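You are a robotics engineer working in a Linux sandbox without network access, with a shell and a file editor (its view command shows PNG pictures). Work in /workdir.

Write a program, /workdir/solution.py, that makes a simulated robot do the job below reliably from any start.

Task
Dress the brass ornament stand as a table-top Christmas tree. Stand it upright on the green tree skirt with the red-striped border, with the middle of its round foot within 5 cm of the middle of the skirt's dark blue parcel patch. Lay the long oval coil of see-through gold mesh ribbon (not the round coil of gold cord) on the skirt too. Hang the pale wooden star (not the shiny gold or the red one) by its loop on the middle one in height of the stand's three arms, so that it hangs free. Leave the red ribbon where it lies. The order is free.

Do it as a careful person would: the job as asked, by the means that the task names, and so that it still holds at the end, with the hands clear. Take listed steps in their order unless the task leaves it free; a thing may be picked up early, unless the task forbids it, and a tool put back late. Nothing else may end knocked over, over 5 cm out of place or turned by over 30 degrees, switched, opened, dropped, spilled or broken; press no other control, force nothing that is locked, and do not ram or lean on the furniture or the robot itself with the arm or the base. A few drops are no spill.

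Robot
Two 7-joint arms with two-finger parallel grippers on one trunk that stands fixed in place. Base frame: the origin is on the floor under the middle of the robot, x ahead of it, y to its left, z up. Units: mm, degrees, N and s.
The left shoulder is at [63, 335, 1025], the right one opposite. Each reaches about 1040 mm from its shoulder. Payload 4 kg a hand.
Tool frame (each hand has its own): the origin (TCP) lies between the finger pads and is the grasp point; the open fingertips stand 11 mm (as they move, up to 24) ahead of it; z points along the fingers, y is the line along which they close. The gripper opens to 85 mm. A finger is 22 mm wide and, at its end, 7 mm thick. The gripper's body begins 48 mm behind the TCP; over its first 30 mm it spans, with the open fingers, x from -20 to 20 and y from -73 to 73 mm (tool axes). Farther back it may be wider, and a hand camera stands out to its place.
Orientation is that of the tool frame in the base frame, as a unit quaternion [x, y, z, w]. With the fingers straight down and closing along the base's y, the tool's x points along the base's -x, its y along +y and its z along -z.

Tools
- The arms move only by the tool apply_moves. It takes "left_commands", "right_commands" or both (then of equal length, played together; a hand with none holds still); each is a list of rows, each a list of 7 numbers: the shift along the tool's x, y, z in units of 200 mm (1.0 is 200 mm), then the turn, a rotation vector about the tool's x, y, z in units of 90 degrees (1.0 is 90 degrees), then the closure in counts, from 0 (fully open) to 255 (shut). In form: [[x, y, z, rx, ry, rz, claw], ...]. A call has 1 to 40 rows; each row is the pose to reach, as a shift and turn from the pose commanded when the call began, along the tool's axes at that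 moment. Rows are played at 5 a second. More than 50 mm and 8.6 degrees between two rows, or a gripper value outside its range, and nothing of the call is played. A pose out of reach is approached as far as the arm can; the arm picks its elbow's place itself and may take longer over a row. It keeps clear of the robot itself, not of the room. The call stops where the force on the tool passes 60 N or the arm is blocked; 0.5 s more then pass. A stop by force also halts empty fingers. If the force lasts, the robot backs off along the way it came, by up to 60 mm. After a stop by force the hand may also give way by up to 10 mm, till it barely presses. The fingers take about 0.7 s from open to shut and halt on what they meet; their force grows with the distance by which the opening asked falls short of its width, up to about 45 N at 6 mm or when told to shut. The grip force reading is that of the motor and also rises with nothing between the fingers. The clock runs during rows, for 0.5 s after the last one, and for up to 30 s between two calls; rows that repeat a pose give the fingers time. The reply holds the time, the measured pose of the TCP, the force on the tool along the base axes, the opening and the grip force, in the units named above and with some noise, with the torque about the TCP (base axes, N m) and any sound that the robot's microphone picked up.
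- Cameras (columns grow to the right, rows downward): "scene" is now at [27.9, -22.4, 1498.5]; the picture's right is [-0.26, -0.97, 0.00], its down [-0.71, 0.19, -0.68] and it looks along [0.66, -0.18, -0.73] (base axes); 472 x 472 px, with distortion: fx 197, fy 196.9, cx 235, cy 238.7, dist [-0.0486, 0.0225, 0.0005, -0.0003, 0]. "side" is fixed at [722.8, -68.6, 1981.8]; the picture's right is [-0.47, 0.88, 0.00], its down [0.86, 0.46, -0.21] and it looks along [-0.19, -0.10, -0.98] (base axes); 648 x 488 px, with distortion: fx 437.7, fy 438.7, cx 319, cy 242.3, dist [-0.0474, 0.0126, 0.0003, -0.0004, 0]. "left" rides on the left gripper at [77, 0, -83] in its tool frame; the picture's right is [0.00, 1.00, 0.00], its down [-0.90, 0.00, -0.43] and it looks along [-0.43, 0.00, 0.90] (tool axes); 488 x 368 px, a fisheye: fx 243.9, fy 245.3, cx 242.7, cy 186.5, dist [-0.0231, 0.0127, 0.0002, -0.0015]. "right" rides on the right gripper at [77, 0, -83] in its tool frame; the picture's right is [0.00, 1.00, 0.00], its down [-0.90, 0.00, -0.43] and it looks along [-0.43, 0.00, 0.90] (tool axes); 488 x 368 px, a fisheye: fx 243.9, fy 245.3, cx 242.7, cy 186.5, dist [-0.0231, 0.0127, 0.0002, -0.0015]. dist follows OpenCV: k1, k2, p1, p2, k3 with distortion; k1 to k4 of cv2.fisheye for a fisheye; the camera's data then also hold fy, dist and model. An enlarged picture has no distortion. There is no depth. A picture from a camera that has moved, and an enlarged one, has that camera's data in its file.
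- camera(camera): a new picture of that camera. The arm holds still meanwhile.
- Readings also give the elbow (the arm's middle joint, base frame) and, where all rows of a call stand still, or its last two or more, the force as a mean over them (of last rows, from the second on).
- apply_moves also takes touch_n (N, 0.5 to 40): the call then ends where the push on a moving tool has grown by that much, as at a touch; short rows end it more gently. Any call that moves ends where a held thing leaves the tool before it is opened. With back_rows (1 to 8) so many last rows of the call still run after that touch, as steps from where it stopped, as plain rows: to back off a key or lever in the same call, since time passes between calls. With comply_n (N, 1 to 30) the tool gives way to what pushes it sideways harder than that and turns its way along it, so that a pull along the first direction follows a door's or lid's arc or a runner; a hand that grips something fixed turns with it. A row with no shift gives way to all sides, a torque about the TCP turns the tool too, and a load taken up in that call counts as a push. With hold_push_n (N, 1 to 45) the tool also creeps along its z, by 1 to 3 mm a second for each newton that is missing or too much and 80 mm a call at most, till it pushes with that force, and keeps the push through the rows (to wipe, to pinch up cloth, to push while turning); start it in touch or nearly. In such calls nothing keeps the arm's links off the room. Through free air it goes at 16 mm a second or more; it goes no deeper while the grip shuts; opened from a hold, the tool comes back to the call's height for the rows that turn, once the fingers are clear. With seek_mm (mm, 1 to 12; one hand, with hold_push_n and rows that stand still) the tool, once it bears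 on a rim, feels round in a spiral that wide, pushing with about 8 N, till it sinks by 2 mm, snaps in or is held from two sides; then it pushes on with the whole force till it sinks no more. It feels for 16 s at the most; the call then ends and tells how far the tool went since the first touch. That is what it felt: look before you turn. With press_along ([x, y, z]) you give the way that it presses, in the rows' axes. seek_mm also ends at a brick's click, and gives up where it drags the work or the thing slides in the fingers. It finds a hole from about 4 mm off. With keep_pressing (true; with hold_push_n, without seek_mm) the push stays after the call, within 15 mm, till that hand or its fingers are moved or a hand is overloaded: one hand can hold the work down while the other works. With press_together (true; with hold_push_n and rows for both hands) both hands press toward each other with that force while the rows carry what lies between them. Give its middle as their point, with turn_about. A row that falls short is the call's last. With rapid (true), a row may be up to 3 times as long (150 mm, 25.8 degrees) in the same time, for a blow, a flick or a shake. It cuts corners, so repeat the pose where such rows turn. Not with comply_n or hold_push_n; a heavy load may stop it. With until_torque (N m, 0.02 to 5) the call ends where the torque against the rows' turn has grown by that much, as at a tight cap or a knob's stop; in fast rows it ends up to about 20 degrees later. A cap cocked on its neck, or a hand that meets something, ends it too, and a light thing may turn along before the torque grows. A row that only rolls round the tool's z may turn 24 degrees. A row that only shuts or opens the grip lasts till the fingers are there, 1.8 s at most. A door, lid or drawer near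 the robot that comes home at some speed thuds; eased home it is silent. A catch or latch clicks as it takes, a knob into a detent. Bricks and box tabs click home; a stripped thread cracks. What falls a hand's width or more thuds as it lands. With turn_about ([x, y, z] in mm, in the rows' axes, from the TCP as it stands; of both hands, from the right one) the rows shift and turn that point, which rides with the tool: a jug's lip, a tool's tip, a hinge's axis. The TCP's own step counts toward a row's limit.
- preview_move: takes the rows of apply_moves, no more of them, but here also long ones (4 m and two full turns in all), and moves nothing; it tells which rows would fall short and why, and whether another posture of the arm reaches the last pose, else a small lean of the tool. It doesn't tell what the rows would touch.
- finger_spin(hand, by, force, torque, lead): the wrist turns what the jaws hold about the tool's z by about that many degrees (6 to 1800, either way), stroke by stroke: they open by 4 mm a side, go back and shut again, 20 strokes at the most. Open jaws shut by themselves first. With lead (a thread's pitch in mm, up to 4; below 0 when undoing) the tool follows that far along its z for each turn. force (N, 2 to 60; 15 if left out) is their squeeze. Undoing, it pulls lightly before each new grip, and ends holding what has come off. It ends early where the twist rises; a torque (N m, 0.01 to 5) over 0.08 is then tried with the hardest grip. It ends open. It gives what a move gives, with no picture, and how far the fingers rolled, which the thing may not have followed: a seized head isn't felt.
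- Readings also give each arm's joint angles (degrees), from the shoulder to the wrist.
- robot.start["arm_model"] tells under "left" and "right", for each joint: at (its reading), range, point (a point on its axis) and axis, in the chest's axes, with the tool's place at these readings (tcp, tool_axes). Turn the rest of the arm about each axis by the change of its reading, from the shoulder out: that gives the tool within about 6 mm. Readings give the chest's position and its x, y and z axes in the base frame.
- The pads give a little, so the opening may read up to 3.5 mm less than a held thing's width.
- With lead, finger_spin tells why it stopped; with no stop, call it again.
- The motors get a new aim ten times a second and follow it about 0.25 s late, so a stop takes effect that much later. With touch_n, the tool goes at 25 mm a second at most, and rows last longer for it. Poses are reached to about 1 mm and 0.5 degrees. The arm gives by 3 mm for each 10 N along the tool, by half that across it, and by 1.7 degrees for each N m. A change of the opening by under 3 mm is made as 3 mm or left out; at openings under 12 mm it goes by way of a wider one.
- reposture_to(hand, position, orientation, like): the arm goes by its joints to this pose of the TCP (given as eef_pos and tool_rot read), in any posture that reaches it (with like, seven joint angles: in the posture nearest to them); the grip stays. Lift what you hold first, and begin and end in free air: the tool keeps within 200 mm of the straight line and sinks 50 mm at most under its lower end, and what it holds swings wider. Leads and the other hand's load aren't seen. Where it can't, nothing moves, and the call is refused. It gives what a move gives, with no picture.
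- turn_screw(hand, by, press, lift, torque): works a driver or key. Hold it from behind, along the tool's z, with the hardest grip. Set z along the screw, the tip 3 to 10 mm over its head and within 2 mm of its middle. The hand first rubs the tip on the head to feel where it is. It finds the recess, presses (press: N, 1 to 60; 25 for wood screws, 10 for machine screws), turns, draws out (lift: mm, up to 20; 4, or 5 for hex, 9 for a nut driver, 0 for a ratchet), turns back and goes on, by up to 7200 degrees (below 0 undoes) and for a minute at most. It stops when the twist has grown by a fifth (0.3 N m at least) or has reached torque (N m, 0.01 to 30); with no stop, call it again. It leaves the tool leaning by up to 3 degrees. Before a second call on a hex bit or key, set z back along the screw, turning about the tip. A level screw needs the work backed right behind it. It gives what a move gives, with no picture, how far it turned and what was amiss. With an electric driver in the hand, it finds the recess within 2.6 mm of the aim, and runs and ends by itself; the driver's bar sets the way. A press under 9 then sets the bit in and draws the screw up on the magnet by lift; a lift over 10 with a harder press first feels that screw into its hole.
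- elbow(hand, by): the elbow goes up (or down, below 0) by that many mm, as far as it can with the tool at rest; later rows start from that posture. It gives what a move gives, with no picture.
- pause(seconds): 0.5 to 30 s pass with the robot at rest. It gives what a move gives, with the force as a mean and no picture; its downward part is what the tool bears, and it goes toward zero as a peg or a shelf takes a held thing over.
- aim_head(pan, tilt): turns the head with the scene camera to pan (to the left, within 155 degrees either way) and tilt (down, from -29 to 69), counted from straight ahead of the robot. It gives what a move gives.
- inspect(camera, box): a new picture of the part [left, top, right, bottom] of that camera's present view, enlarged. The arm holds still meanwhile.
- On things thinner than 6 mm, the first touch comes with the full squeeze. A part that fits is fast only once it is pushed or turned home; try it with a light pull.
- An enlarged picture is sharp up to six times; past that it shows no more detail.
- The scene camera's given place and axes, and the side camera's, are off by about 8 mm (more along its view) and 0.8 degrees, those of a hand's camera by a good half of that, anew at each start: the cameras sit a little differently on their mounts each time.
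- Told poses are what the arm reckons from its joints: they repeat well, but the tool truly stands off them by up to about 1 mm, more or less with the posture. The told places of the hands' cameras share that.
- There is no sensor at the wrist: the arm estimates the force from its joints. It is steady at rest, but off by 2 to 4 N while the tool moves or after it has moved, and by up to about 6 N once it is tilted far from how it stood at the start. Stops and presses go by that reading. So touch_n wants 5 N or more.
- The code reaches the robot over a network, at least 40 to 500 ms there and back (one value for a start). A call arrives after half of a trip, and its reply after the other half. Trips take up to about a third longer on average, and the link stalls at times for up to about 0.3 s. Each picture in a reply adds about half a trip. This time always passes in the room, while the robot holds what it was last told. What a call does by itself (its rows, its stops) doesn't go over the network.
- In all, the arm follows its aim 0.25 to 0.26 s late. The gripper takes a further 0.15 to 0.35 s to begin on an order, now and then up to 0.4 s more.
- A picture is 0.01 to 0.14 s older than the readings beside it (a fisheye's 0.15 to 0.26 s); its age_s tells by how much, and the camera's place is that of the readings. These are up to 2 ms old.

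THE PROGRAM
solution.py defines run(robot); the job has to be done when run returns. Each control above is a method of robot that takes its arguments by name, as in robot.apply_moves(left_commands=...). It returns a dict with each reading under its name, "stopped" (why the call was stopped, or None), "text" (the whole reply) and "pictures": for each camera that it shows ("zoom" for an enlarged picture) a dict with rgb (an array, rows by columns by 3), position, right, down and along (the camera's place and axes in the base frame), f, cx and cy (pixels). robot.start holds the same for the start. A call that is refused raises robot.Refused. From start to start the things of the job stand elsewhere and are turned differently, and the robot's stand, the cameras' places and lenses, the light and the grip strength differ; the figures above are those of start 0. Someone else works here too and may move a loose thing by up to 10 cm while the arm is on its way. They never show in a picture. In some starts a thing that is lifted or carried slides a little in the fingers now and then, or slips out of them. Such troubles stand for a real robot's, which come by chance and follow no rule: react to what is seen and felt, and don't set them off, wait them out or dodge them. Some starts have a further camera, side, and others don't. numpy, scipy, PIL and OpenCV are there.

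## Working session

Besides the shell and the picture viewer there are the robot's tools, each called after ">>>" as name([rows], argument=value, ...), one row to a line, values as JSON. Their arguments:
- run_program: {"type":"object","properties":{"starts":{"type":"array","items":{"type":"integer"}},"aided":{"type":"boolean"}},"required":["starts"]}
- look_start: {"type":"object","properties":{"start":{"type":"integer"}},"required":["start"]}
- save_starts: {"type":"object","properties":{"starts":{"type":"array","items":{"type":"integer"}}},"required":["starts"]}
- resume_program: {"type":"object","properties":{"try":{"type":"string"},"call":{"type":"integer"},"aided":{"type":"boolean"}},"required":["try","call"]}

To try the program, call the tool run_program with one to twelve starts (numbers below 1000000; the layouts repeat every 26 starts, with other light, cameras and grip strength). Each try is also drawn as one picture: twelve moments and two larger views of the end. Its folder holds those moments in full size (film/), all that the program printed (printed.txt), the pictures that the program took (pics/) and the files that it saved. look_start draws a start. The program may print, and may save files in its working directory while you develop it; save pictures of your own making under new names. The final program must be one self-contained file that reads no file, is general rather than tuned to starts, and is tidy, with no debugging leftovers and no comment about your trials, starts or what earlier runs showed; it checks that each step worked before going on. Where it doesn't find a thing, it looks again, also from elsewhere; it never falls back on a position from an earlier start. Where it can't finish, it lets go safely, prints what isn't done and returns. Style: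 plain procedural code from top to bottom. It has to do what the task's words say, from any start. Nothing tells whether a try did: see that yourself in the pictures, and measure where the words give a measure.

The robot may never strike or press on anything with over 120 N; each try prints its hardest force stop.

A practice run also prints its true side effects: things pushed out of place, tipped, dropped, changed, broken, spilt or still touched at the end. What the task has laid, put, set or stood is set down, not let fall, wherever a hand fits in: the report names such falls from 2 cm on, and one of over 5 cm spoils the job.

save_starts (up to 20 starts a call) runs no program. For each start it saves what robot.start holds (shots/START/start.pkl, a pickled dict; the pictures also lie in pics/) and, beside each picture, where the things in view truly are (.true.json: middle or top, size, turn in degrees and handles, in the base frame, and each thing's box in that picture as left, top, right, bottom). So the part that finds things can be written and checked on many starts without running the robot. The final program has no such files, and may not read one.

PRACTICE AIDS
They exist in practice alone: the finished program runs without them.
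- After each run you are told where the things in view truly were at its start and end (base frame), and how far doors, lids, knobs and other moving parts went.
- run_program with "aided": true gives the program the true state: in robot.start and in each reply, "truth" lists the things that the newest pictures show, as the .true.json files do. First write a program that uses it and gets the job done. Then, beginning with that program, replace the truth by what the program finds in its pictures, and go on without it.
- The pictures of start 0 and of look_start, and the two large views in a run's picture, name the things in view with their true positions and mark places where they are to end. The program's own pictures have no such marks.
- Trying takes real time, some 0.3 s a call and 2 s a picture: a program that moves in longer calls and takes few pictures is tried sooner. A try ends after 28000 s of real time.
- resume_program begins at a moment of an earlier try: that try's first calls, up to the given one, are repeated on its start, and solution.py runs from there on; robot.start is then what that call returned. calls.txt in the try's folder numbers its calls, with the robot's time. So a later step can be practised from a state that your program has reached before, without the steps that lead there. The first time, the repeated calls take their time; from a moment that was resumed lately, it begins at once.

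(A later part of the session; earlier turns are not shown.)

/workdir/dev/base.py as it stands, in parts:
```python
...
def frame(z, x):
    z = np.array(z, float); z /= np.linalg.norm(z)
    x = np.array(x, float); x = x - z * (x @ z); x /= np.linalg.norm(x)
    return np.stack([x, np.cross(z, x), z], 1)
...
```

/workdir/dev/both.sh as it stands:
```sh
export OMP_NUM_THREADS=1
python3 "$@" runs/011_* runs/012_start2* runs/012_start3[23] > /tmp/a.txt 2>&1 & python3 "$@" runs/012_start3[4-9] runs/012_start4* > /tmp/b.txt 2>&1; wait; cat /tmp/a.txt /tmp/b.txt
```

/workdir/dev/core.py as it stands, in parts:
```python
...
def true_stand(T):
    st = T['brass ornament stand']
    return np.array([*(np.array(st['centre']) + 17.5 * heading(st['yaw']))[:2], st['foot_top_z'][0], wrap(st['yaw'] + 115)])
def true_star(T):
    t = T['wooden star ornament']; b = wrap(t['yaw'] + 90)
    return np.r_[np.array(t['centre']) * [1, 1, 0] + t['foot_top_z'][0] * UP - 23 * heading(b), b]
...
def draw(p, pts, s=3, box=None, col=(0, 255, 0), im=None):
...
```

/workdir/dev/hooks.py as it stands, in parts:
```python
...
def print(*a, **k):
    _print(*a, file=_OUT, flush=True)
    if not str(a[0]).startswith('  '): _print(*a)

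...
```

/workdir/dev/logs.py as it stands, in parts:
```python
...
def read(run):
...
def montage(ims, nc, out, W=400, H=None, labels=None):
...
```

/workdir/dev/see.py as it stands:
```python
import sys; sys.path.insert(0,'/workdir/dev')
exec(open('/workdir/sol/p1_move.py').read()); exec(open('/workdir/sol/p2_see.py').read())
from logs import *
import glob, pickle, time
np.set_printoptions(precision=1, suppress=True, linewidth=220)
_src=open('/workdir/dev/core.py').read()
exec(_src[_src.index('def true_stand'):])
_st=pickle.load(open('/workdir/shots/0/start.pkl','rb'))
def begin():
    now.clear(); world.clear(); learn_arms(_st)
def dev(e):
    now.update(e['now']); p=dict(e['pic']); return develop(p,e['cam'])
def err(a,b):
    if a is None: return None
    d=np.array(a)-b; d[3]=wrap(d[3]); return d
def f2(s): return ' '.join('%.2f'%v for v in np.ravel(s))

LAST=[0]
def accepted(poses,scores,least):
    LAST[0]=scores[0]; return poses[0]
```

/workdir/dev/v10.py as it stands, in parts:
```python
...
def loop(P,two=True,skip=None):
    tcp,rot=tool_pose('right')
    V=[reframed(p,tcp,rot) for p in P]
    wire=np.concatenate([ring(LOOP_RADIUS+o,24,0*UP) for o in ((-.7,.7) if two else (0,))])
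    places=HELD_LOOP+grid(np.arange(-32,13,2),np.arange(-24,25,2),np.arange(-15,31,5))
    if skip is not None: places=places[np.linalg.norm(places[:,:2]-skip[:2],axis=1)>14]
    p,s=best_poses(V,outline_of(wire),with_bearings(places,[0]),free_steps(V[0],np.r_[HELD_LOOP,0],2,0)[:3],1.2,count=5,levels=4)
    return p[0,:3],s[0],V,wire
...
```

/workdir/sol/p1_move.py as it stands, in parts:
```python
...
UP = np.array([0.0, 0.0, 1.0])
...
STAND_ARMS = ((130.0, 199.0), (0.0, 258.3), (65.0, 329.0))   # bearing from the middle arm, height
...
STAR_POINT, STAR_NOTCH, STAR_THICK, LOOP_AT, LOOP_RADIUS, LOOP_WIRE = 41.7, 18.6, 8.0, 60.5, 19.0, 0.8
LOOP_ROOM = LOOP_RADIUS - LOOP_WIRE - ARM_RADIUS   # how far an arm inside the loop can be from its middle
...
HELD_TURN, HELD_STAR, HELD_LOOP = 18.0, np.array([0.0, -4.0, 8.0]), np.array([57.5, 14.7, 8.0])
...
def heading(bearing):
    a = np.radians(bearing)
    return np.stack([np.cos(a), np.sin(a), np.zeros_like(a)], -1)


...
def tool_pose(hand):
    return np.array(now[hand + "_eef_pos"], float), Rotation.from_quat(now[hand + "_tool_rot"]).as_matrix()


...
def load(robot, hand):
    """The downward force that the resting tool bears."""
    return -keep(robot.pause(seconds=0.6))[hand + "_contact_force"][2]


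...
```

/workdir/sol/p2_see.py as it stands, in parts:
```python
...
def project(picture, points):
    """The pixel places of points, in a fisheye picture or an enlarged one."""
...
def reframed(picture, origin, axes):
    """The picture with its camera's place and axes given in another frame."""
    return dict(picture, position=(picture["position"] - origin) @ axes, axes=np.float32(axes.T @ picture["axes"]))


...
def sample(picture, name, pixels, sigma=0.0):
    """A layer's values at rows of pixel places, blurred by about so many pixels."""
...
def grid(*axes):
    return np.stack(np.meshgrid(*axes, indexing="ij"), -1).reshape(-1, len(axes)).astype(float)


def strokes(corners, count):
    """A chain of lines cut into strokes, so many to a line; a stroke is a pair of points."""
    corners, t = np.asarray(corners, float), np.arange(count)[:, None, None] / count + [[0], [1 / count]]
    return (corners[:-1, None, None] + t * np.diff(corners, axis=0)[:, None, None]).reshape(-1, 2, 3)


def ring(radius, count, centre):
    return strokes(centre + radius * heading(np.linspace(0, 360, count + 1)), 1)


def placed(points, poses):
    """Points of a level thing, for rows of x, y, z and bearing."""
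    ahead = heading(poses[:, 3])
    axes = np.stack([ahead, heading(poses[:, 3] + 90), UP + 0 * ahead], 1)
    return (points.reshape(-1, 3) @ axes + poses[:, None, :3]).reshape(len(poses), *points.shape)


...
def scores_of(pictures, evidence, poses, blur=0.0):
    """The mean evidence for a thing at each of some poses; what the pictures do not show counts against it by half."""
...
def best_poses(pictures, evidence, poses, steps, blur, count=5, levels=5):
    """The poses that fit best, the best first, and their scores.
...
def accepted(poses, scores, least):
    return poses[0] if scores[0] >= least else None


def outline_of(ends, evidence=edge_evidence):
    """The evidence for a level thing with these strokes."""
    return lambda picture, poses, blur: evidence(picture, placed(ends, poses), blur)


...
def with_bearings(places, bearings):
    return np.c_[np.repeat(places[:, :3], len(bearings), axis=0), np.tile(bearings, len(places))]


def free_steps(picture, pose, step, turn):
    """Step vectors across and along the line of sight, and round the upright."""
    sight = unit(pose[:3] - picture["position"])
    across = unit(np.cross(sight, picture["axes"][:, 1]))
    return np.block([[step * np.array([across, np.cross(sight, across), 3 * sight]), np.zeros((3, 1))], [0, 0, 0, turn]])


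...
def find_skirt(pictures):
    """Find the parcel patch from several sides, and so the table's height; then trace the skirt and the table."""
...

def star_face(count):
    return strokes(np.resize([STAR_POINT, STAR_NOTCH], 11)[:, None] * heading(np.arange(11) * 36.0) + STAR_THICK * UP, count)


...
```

```bash
cd /workdir && python3 - <<'EOF'
s=open('sol/p2_see.py').read()
a=s.index('def star_face')
s=s[:a]+'''def star_outline(count):
    """The evidence for the star's upper face, from so many strokes to a side."""
    corners = np.resize([STAR_POINT, STAR_NOTCH], 11)[:, None] * heading(np.arange(11) * 36.0)
    return outline_of(strokes(corners + STAR_THICK * UP, count))


def loop_outline(centre):
    return outline_of(np.concatenate([ring(LOOP_RADIUS + side * LOOP_WIRE, 24, centre) for side in (-1, 1)]))


def find_star(pictures, near=None):
    """The middle of the lying wooden star's underside and the bearing of its loop."""
    places = table_places(near, 5)
    spots = np.array_split(places[:, None] + np.r_[0 * UP[None], 14 * heading(np.arange(0.0, 360, 60))] + STAR_THICK * UP, 4)
    wood, shown = (sum(np.concatenate([sample(p, name, project(p, part)) for part in spots]).mean(1) for p in pictures)
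                   for name in ("wood", "free"))
    places = places[wood > 0.6 * shown + 0.2]
    if not len(places):
        return None
    poses, _ = best_poses(pictures, star_outline(2), with_bearings(places, np.arange(0, 72, 12)),
                          np.diag([5, 5, 0, 12])[[0, 1, 3]], 2.5, count=12, levels=2)
    poses, scores = best_poses(pictures, star_outline(4), poses, free_steps(pictures[-1], poses[0], 2.5, 5), 1.5, count=8)
    poses = poses[0] + grid([0], [0], [0], np.arange(0, 360, 72))
    loops = scores_of(pictures, loop_outline([LOOP_AT, 0, STAR_THICK / 2]), poses, 0.7)
    return accepted(poses[np.argsort(-loops)], scores, 0.35 if near is None else 0.55)


def find_held_loop(pictures):
    """The middle of the held star's loop in the right hand's tool frame."""
    view = reframed(pictures[-1], *tool_pose("right"))
    poses = with_bearings(HELD_LOOP + grid(np.arange(-32, 21, 2), np.arange(-24, 25, 2), np.arange(-30, 21, 5)), [0])
    poses, scores = best_poses([view], loop_outline(0 * UP), poses, free_steps(view, HELD_LOOP, 2, 0)[:3], 1.2)
    return accepted(poses[:, :3], scores, 0.36)


def shows_hung_star(pictures, stand):
    """Whether the star hangs upright under the middle arm, as far down as its loop lets it."""
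    axes = np.stack([UP, heading(stand[3] - 90), heading(stand[3])], 1)
    origin = stand[:3] + (STAND_ARMS[1][1] - LOOP_ROOM - LOOP_AT) * UP
    poses = grid(np.arange(-9, 10, 3), np.arange(-15, 16, 3), np.arange(15, 106, 6), np.arange(-12, 13, 6))
    poses, scores = best_poses([reframed(p, origin, axes) for p in pictures], star_outline(4), poses, np.diag([3, 3, 6, 6]), 2)
    LAST[0]=scores[0]
    return poses[0]
'''
open('sol/p2_see.py','w').write(s)
EOF
cat > dev/v11.py <<'EOF'
exec(open('/workdir/dev/see.py').read())
rng=np.random.default_rng(0)
def without(t,f,*a):
    global table_places
    k=table_places
    table_places=lambda n,st:(lambda x:x[np.linalg.norm(x[:,:2]-t[:2],axis=1)>70])(k(n,st))
    LAST[0]=0; f(*a); table_places=k; return LAST[0]
for r in sys.argv[1:]:
    L=read(r); begin()
    P=[dev(e) for e in L[:4]]
    find_skirt(P); T=L[3]['truth']
    p=find_star(P); out=['%s survey %s %.2f (%.2f)'%(r[5:],err(p,true_star(T)),LAST[0],without(true_star(T),find_star,P))]
    hung=[]
    for i,e in enumerate(L):
        if e['zoom'] or i<4 or e['cam']!='right': continue
        P=[dev(e)]
        if i+1<len(L) and L[i+1]['zoom']: P.append(dev(L[i+1]))
        if 'pick_star' in e['tag'] and 'glance' in e['tag']:
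            t=true_star(e['truth']); n=t+np.r_[rng.uniform(-70,70,2),0,0]; p=find_star(P,n); out.append('%s %.2f (%.2f)'%(err(p,t),LAST[0],without(t,find_star,P,n)))
        elif e['tag'][-2]=='hang_star' or e['tag'][0]=='locate':
            s=true_stand(e['truth'])+np.r_[rng.uniform(-2,2,4)]
            p=shows_hung_star(P,s); a=LAST[0]; shows_hung_star(P,s+[*(-90*heading(s[3]+90)),0]); b=LAST[0]; shows_hung_star(P,s+[*(90*heading(s[3]+90)),0]); 
            hung.append('%s %.2f (%.2f %.2f)'%(p,a,b,LAST[0]))
    print(*out[:3],sep=' | '); print('     hung',*hung[:1],*hung[-1:],sep=' | ')
    if len(out)>4: print('     more',*out[4:9],sep=' | ')
EOF
time bash dev/both.sh dev/v11.py; python3 dev/v11.py runs/013*
```

```text
011_start0 survey [ -2.1  -0.3   0.3 144. ] 0.74 (0.29) | [-0.3 -1.1 -0.4  0.5] 1.22 (0.26) | [ 0.9 -0.  -0.4  0.6] 1.25 (0.25)
     hung | [ 2.6  2.5 66.8  0.2] 0.68 (0.28 0.37) | [-3.5 -4.6 59.1  2.4] 0.74 (0.32 0.27)
011_start2 survey [  6.1   2.9  -0.7 144. ] 0.44 (0.26) | [2.1 1.  1.1 0. ] 1.14 (0.25) | [ 0.8 -1.3 -0.8  0. ] 1.16 (0.26)
     hung | [ 3.  -1.1 60.   0. ] 0.90 (0.24 0.35) | [-9.   4.5 57.  -1.9] 0.46 (0.29 0.25)
011_start4 survey [  2.1   2.   -2.3 143.8] 0.71 (0.27) | [ 0.6 -0.6  0.3 -0.3] 1.22 (0.25) | [ 0.5 -0.8  2.2 -0.3] 1.05 (0.23)
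     hung | [ 1.  -0.8 61.5  0. ] 0.73 (0.26 0.31) | [ 8.1 -1.3 66.6 -1.5] 0.77 (0.31 0.20)
011_start5 survey [   2.    -4.2    6.6 -144.6] 0.70 (0.27) | [ 1.6 -0.3 -0.9  0. ] 1.13 (0.28) | [-0.6  0.6 -2.6  0. ] 1.07 (0.28)
     hung | [ 0.8 -2.3 59.8  0.4] 0.81 (0.29 0.24) | [ 5.6 -1.2 68.4 -0.8] 0.71 (0.30 0.19)
012_start27 survey [  -1.2    3.7   -0.7 -144. ] 0.43 (0.25) | [-0.1  0.9  2.5  0.2] 1.19 (0.32) | [0.4 1.3 0.2 0. ] 1.23 (0.27)
     hung | [ 0.5  4.6 61.5  0.2] 0.87 (0.36 0.32) | [ 0.6  3.9 63.8  0.6] 0.76 (0.32 0.20)
     more | [-1.2  1.7  0.7  0.5] 1.04 (0.20) | [ 0.5  1.3 -0.9  0.6] 1.20 (0.29) | [ 0.3  0.4 -0.4  0.5] 1.19 (0.26)
012_start29 survey [  1.2   2.8  -1.7 143.7] 0.45 (0.26) | [-0.3 -0.6  0.5 -0.3] 1.09 (0.28) | [ 0.4 -1.  -2.1 -0.3] 0.94 (0.26)
     hung | [ 1.7  0.8 59.6  0.4] 0.73 (0.24 0.28) | [ 7.3 -0.2 69.  -1.1] 0.67 (0.30 0.20)
012_start32 survey [  2.1  -1.7   0.2 143.7] 0.69 (0.29) | [-1.1 -1.5 -3.7 -0.2] 0.94 (0.26) | [-0.5 -0.1 -0.6  0. ] 0.94 (0.23)
     hung | [ 3.3  0.8 61.1 -0.4] 0.90 (0.27 0.27) | [-0.7 -2.9 62.6  1.5] 0.61 (0.32 0.17)
012_start33 survey [  1.6  -1.5  -2.4 143.4] 0.71 (0.29) | [ 1.3 -0.5  1.2 -0.2] 1.14 (0.27) | [-0.6  0.   0.2  0. ] 1.18 (0.27)
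     hung | [ 4.3 -1.6 69.8  0. ] 0.67 (0.25 0.25) | [ 5.2 -1.5 69.   0.2] 0.70 (0.30 0.25)
012_start34 survey [   3.3    2.6   -2.1 -144. ] 0.64 (0.30) | [ 0.2 -0.4 -2.4  0. ] 1.07 (0.22) | [ 0.4  0.3 -0.8  0.3] 1.19 (0.30)
     hung | [  1.8  11.5  85.3 -15.9] 0.32 (0.31 0.30) | [-13.5  -2.3  18.  -15.8] 0.27 (0.33 0.26)
     more | [ 1.1  0.2 -1.5 -0.3] 1.17 (0.28) | [ 1.1  1.  -0.9 -0.3] 1.18 (0.29) | [ 1.2  0.5 -0.3 -0.3] 1.09 (0.32)
012_start35 survey [  3.8   2.6   5.3 143.1] 0.45 (0.28) | [ 1.5  1.4  2.8 -0.5] 1.14 (0.34) | [-0.6 -0.6  1.  -0.3] 1.20 (0.25)
     hung | [ 8.1  2.5 70.1 -0.4] 0.68 (0.27 0.22) | [ 5.9 -0.3 63.  -1.3] 0.68 (0.30 0.21)
012_start36 survey [  0.5  -1.8  -3.3 144. ] 0.60 (0.29) | [ 0.7 -0.4 -0.7  0.3] 1.16 (0.23) | [ 0.  -0.1 -1.1  0.3] 1.18 (0.29)
     hung | [ 1.5 -0.6 58.3 -0.2] 0.72 (0.31 0.31) | [ 1.  -0.7 63.  -0.4] 0.68 (0.33 0.26)
     more | [ 0.3 -0.6 -0.   0.2] 1.17 (0.25) | [ 0.7 -0.2 -0.8  0.6] 1.20 (0.28) | [ 0.6 -0.3  0.1  0.4] 1.12 (0.28)
012_start37 survey [  2.7  -0.9   1.9 143.1] 0.67 (0.29) | [ 0.9 -1.8  3.3 -0.6] 1.03 (0.26) | [-1.1  0.1  0.4 -0.5] 1.05 (0.21)
     hung | [ 0.4  0.5 61.1 -0.4] 0.73 (0.31 0.24) | [ 6.6 -0.8 71.6 -0.9] 0.59 (0.28 0.20)
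012_start39 survey [   2.7    3.7   -4.9 -144.2] 0.71 (0.28) | [ 0.2  0.1 -3.1 -0.2] 1.06 (0.27) | [ 0.6  0.7 -1.3 -0.2] 1.11 (0.28)
     hung | [ 3.2 -0.6 58.3 -0.6] 0.92 (0.30 0.26) | [-2.9  4.8 63.  -1.1] 0.64 (0.19 0.24)
012_start42 survey [  -0.9    0.5  -11.3 -142.4] 0.48 (0.27) | [0.8 0.1 3.1 0.6] 1.17 (0.34) | [ 0.8 -0.4  0.5  0.8] 1.19 (0.29)
     hung | [ 0.2  1.1 58.3  0.8] 0.61 (0.27 0.26) | [-1.7 -2.6 64.9  1.7] 0.71 (0.30 0.24)
012_start43 survey [-2.1  3.2  2.6  0.2] 0.69 (0.28) | [-0.7  0.8  3.3  0. ] 1.13 (0.30) | [-0.4  1.8 -1.2  0.2] 1.23 (0.25)
     hung | [ 5.9 -1.5 66.   0.2] 0.70 (0.31 0.30) | [-5.  -1.3 63.   0.2] 0.74 (0.31 0.25)
012_start47 survey [2.7 2.1 0.9 0.3] 0.59 (0.28) | [1.2 0.6 1.6 0.3] 1.18 (0.30) | [ 2.4  0.8 -0.3  0.6] 1.25 (0.25)
     hung | [-0.9  2.  57.8  0.6] 0.86 (0.32 0.24) | [ 1.1  2.2 63.   0.6] 0.68 (0.33 0.23)
013_start27 survey [  -1.6    1.4    8.9 -144.3] 0.44 (0.26) | [-0.2  0.5  2.5  0.2] 1.17 (0.31) | [0.4 0.9 0.9 0.2] 1.22 (0.32)
     hung | [11.8  3.  31.9 -1.9] 0.27 (0.24 0.23) | [11.8  3.  31.9 -1.9] 0.27 (0.24 0.23)
     more | [-5.7 45.8 28.2 36. ] 0.57 (0.24) | [-6.7 46.3 28.5 36. ] 0.78 (0.27) | [  2.   46.6  20.8 178.9] 0.76 (0.28) | [  1.8  47.7  21.3 105.8] 0.65 (0.21) | [  -2.7   40.8   29.9 -178.6] 0.89 (0.31)
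013_start34 survey [   2.3    2.4   -1.8 -144.2] 0.63 (0.29) | [ 0.  -0.4 -2.6  0.2] 1.11 (0.29) | [ 0.4  0.5 -1.5  0.2] 1.20 (0.31)
     hung | [ 4.4  0.3 67.7 -0.9] 1.02 (0.35 0.25) | [-4.8  1.2 66.  -1.3] 0.66 (0.24 0.26)
013_start36 survey [  1.3  -1.7  -1.9 143.7] 0.58 (0.28) | [ 0.9 -0.7 -0.5  0.3] 1.14 (0.27) | [-0.1 -0.  -1.4  0.2] 1.15 (0.29)
     hung | [ 3.6 -2.4 85.1 -0.4] 0.63 (0.24 0.28) | [-0.2 -0.7 81.2 -0.6] 0.52 (0.31 0.29)
013_start48 survey [   3.7    6.7   -0.3 -144.2] 0.67 (0.26) | [ 1.   0.9  2.9 -0.8] 1.12 (0.26) | [ 1.3  0.3  1.2 -0.6] 1.15 (0.31)
     hung | [ 0.3 -0.4 64.7 -1.9] 0.92 (0.30 0.26) | [-1.5  5.1 63.  -2.1] 0.74 (0.33 0.17)
real	1m47.335s
user	3m32.441s
sys	0m0.574s
```

```bash
cd /workdir && cat > dev/w3.py <<'EOF'
exec(open('/workdir/dev/see.py').read())
L=read('runs/013_start27'); begin(); P=[dev(e) for e in L[:4]]; find_skirt(P); ims=[]; lab=[]; k=0
for i,e in enumerate(L):
    if e['zoom'] or i<4 or e['cam']!='right': continue
    P=[dev(e)]
    if i+1<len(L) and L[i+1]['zoom']: P.append(dev(L[i+1]))
    if 'pick_star' in e['tag'] and 'glance' in e['tag']:
        k+=1
        if k<4 or k>9: continue
        t=true_star(e['truth']); p=find_star(P,t); print(i,p,LAST,e['truth']['wooden star ornament'])
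        pts=placed(np.concatenate([strokes(np.resize([STAR_POINT, STAR_NOTCH], 11)[:, None] * heading(np.arange(11) * 36.0)+8*UP,4)[:,0],ring(19,24,[LOOP_AT,0,4])[:,0]]),p[None])[0]
        ims.append(draw(P[-1],pts,2,box=[0,0,*P[-1]['rgb'].shape[1::-1]])); lab.append(i)
montage(ims,3,'a',520,440,lab)
EOF
python3 dev/w3.py
```

```text
32 [ 601.1 -242.3  778.5  338.6] [np.float64(0.5718198435734091)] {'name': 'wooden star ornament', 'centre': [607.0, -265.0, 772.0], 'size': [80.0, 8.0, 114.0], 'yaw': -3.0, 'tilt': 100, 'foot_top_z': [752.0, 792.0]}
34 [ 599.1 -241.6  780.4  123.1] [np.float64(0.7806900879095157)] {'name': 'wooden star ornament', 'centre': [607.0, -265.0, 772.0], 'size': [80.0, 8.0, 114.0], 'yaw': -3.0, 'tilt': 100, 'foot_top_z': [752.0, 792.0]}
36 [ 607.8 -241.4  772.5  265.9] [np.float64(0.7556507587432861)] {'name': 'wooden star ornament', 'centre': [607.0, -265.0, 772.0], 'size': [80.0, 8.0, 114.0], 'yaw': -3.0, 'tilt': 100, 'foot_top_z': [752.0, 792.0]}
38 [ 607.6 -240.2  773.4  192.8] [np.float64(0.6473170518875122)] {'name': 'wooden star ornament', 'centre': [607.0, -265.0, 772.0], 'size': [80.0, 8.0, 114.0], 'yaw': -3.0, 'tilt': 100, 'foot_top_z': [752.0, 792.0]}
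39 [ 608.8 -245.9  781.2  272.4] [np.float64(0.8778412938117981)] {'name': 'wooden star ornament', 'centre': [611.0, -264.0, 773.0], 'size': [80.0, 8.0, 114.0], 'yaw': 1.0, 'tilt': 101, 'foot_top_z': [752.0, 794.0]}
41 [ 610.9 -241.2  769.9  269.8] [np.float64(0.7680181562900543)] {'name': 'wooden star ornament', 'centre': [611.0, -264.0, 773.0], 'size': [80.0, 8.0, 114.0], 'yaw': 1.0, 'tilt': 101, 'foot_top_z': [752.0, 794.0]}
```

View /workdir/view/a.png

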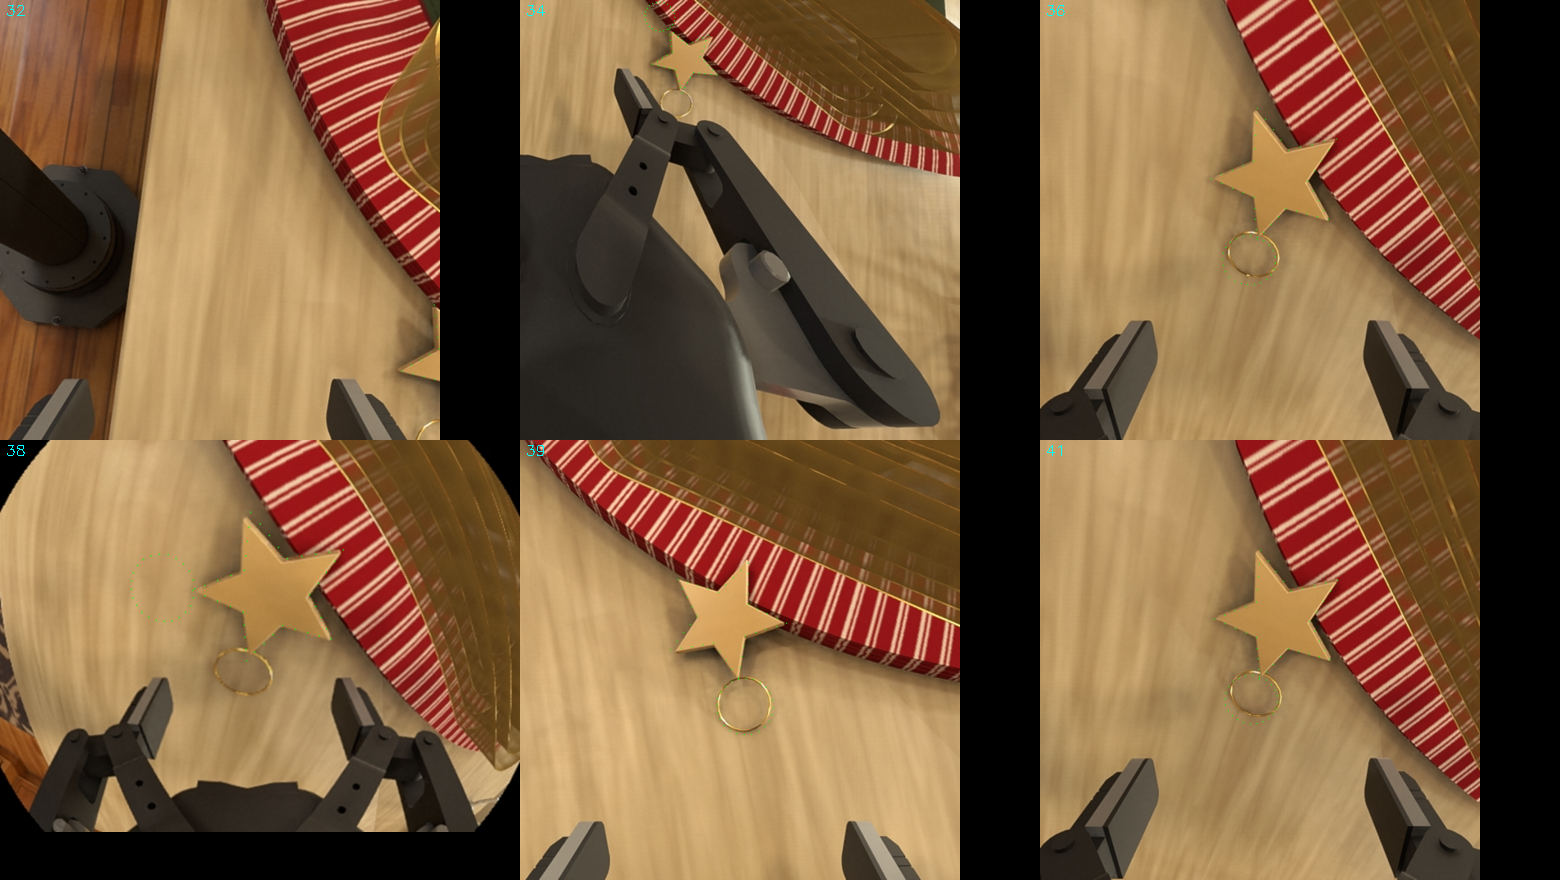

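```bash
cd /workdir && python3 - <<'EOF'
s=open('sol/p2_see.py').read()
s=s.replace('''def placed(points, poses):
    """Points of a level thing, for rows of x, y, z and bearing."""
    ahead = heading(poses[:, 3])
    axes = np.stack([ahead, heading(poses[:, 3] + 90), UP + 0 * ahead], 1)
    return (points.reshape(-1, 3) @ axes + poses[:, None, :3]).reshape(len(poses), *points.shape)
''','''def axes_of(poses):
    """The axes of a thing at poses: x, y, z, bearing and, for a thing that may lean, its turns about x and y."""
    return Rotation.from_euler("zxy"[:poses.shape[-1] - 3], poses[..., 3:], degrees=True).as_matrix()


def placed(points, poses):
    """A thing's own points, for rows of its poses."""
    return (points.reshape(-1, 3) @ axes_of(poses).transpose(0, 2, 1) + poses[:, None, :3]).reshape(len(poses), *points.shape)
''')
a=s.index('def find_star'); b=s.index('def find_held_loop')
s=s[:a]+'''def find_star(pictures, near=None):
    """The middle of the lying wooden star's underside, the bearing of its loop, and how it leans."""
    places = table_places(near, 5)
    if near is not None:
        places = np.vstack([places, places + 25 * UP, places + 55 * UP])
    spots = np.array_split(places[:, None] + np.r_[0 * UP[None], 14 * heading(np.arange(0.0, 360, 60))] + STAR_THICK * UP, 4)
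    wood, shown = (sum(np.concatenate([sample(p, name, project(p, part)) for part in spots]).mean(1) for p in pictures)
                   for name in ("wood", "free"))
    places = places[wood > 0.6 * shown + 0.2]
    if not len(places):
        return None
    poses, _ = best_poses(pictures, star_outline(2), with_bearings(places, np.arange(0, 72, 12)),
                          np.diag([5, 5, 0, 12])[[0, 1, 3]], 2.5, count=12, levels=2)
    steps = free_steps(pictures[-1], poses[0], 2.5, 5)
    poses, scores = best_poses(pictures, star_outline(4), poses, steps, 1.5, count=8)
    pose = np.r_[poses[0], 0, 0]
    if near is not None:
        leaning, better = best_poses(pictures, star_outline(4), pose + grid(*[[0]] * 4, *[np.arange(-30, 31, 10)] * 2),
                                     np.block([[steps, np.zeros((4, 2))], [np.zeros((2, 4)), 8 * np.eye(2)]]), 2, count=4)
        LAST[1:] = scores[0], better[0], leaning[0]
        if np.hypot(*leaning[0, 4:]) > 5 and better[0] > 1.05 * scores[0]:
            pose, scores = leaning[0], better
    poses = pose + grid([0], [0], [0], np.arange(0, 360, 72), [0], [0])
    loops = scores_of(pictures, loop_outline([LOOP_AT, 0, STAR_THICK / 2]), poses, 0.7)
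    return accepted(poses[np.argsort(-loops)], scores, 0.35 if near is None else 0.55)


'''+s[b:]
open('sol/p2_see.py','w').write(s)
s=open('dev/see.py').read()
s=s.replace("d=np.array(a)-b;","d=np.array(a); d[:4]-=b;")
open('dev/see.py','w').write(s)
EOF
cat > dev/v13.py <<'EOF'
exec(open('/workdir/dev/see.py').read())
rng=np.random.default_rng(0)
for r in sys.argv[1:]:
    L=read(r); begin()
    P=[dev(e) for e in L[:4]]
    find_skirt(P)
    for i,e in enumerate(L):
        if e['zoom'] or i<4 or e['cam']!='right': continue
        P=[dev(e)]
        if i+1<len(L) and L[i+1]['zoom']: P.append(dev(L[i+1]))
        if 'pick_star' in e['tag'] and 'glance' in e['tag']:
            t=true_star(e['truth']); n=t+np.r_[rng.uniform(-70,70,2),0,0]; t0=time.time(); p=find_star(P,n)
            print(r[5:],i,len(P),err(p,t),f2(LAST[1:3]),err(LAST[3],t),'%.1f'%(time.time()-t0), e['truth']['wooden star ornament']['tilt'])
EOF
export OMP_NUM_THREADS=1; python3 dev/v13.py runs/013_start27 > /tmp/c.txt & python3 dev/v13.py runs/011_start[02] runs/012_start{29,32,37}; wait; cat /tmp/c.txt; python3 -c "
import pickle;s=pickle.load(open('shots/0/start.pkl','rb'));print(s['arm_model']['right']['range'])"
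```

```text
011_start0 27 2 [-0.3 -1.1 -0.4  0.5  0.   0. ] 1.22 1.23 [ -0.3  -1.4   0.2 144.5  -1.2   0. ] 0.7 90
011_start0 29 2 [ 0.9 -0.  -0.4  0.6  0.   0. ] 1.25 1.25 [  1.   -0.1  -0.2 144.6  -0.5  -0.2] 0.7 90
011_start0 31 1 [ 1.  -0.4  0.3  0.6  0.   0. ] 1.19 1.19 [  1.   -0.5   0.5 144.5  -0.5   0. ] 0.3 90
011_start2 20 2 [2.2 1.  1.4 0.  0.  0. ] 1.14 1.14 [  2.    1.2   1.1 143.8   1.    1. ] 0.8 90
011_start2 22 2 [ 0.8 -1.4 -0.5  0.   0.   0. ] 1.16 1.17 [  0.8  -1.7  -0.4 144.2  -1.5   0.5] 0.7 90
011_start2 24 1 [ 1.  -1.1  0.3 -0.2  0.   0. ] 1.09 1.10 [  0.9  -1.5   0.9 143.8  -1.    0.2] 0.4 90
012_start29 20 2 [-0.3 -0.6  0.6 -0.3  0.   0. ] 1.09 1.09 [ -0.4  -0.7  -0.1 143.7   0.    0.5] 0.8 90
012_start29 22 2 [ 0.4 -1.  -2.2 -0.3  0.   0. ] 0.94 0.95 [  0.3  -1.4  -1.3 143.8  -1.8   0.5] 0.8 90
012_start29 24 1 [-1.2 -1.3 -0.1 -0.2  0.   0. ] 1.02 1.03 [ -1.3  -1.6   0.  144.   -1.    0.5] 0.4 90
012_start32 20 2 [-1.2 -1.5 -3.9  0.   0.   0. ] 0.94 0.94 [ -1.   -1.8  -3.2 144.2  -1.8   0.2] 0.8 90
012_start32 22 2 [-0.5 -0.2 -0.4  0.   0.   0. ] 0.94 0.94 [ -0.6  -0.3  -0.2 144.   -0.8   0.5] 0.8 90
012_start32 24 1 [ 0.1 -0.4 -0.8 -0.2  0.   0. ] 0.89 0.89 [  0.2  -0.5  -0.5 143.7   0.2  -0.8] 0.4 90
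012_start37 27 2 [ 1.  -1.9  3.7 -0.6  0.   0. ] 1.03 1.05 [  0.3  -2.    2.2 143.4  -0.8   2.8] 0.8 90
012_start37 29 2 [-1.1  0.3 -0.3 -0.5  0.   0. ] 1.05 1.05 [ -1.1  -0.    0.6 143.5  -0.5   0.8] 0.7 90
012_start37 31 1 [-0.4 -0.3  0.5 -0.6  0.   0. ] 1.03 1.03 [ -0.5  -0.2   0.5 143.5   0.    1. ] 0.4 90
013_start27 27 2 [-0.2  0.5  2.5  0.2  0.   0. ] 1.17 1.18 [ -0.7   0.3   1.2 144.    0.2   2. ] 0.7 90
013_start27 29 2 [0.4 0.9 0.9 0.2 0.  0. ] 1.22 1.22 [  0.4   0.9   0.9 144.2  -0.5   0.2] 0.7 90
013_start27 31 1 [ 0.6 -0.1  0.8  0.   0.   0. ] 1.16 1.17 [  0.6  -0.5   1.4 144.3  -0.5   0.8] 0.3 90
013_start27 32 2 [ -2.1  47.3  24.  108.6  10.5  -5.5] 0.60 0.80 [ -2.1  47.3  24.  -35.4  10.5  -5.5] 0.6 100
013_start27 34 2 [  -1.2   47.    23.2 -108.3    8.5   -7.5] 0.80 1.14 [ -1.2  47.   23.2 -36.3   8.5  -7.5] 0.6 100
013_start27 36 2 [  2.1  48.5  26.4 179.8   8.8  -7.5] 0.76 1.05 [  2.1  48.5  26.4 -36.2   8.8  -7.5] 0.7 100
013_start27 38 1 [  1.6  49.1  23.9 179.8   9.5  -7.5] 0.65 0.99 [  1.6  49.1  23.9 -36.2   9.5  -7.5] 0.3 100
013_start27 39 2 [  -1.8   44.9   23.7 -178.8   10.5   -4.5] 0.92 1.19 [ -1.8  44.9  23.7 -34.8  10.5  -4.5] 0.8 101
013_start27 41 2 [  -0.8   48.4   26.3 -179.9    9.2   -7.8] 0.76 1.06 [ -0.8  48.4  26.3 -35.9   9.2  -7.8] 0.7 101
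013_start27 43 1 [ -1.2  48.8  25.  180.   10.   -8.2] 0.60 1.00 [ -1.2  48.8  25.  -36.   10.   -8.2] 0.4 101
013_start27 44 2 [  -5.4   43.6   25.9 -178.9    9.5   -6.2] 0.86 1.19 [ -5.4  43.6  25.9 -34.9   9.5  -6.2] 0.9 100
013_start27 46 2 [  -4.7   47.9   26.4 -179.8   10.   -10. ] 0.76 1.07 [  -4.7   47.9   26.4 -107.8   10.   -10. ] 0.8 100
013_start27 48 1 [  -5.2   48.5   25.  -179.7   10.    -9.8] 0.55 0.93 [ -5.2  48.5  25.  -35.7  10.   -9.8] 0.4 100
013_start27 49 2 [ -8.9  64.5  33.1 -62.2  -4.5  11.8] 0.26 0.32 [-8.9 64.5 33.1  9.8 -4.5 11.8] 0.7 113
013_start27 51 2 [ -9.6  62.4  30.9 -62.8 -20.8  19.2] 0.27 0.32 [ -9.6  62.4  30.9   9.2 -20.8  19.2] 0.8 113
013_start27 53 2 [ 39.5  23.2  63.3 -39.1  10.5  16. ] 0.23 0.30 [39.5 23.2 63.3 32.9 10.5 16. ] 0.8 113
013_start27 55 1 [ -10.7   61.    21.4 -121.2    9.8    4.5] 0.29 0.33 [-10.7  61.   21.4  22.8   9.8   4.5] 0.4 113
[[-175.0, 175.0], [-126.0, 126.0], [-175.0, 175.0], [2.0, 145.0], [-175.0, 175.0], [-117.0, 117.0], [-175.0, 175.0]]
```

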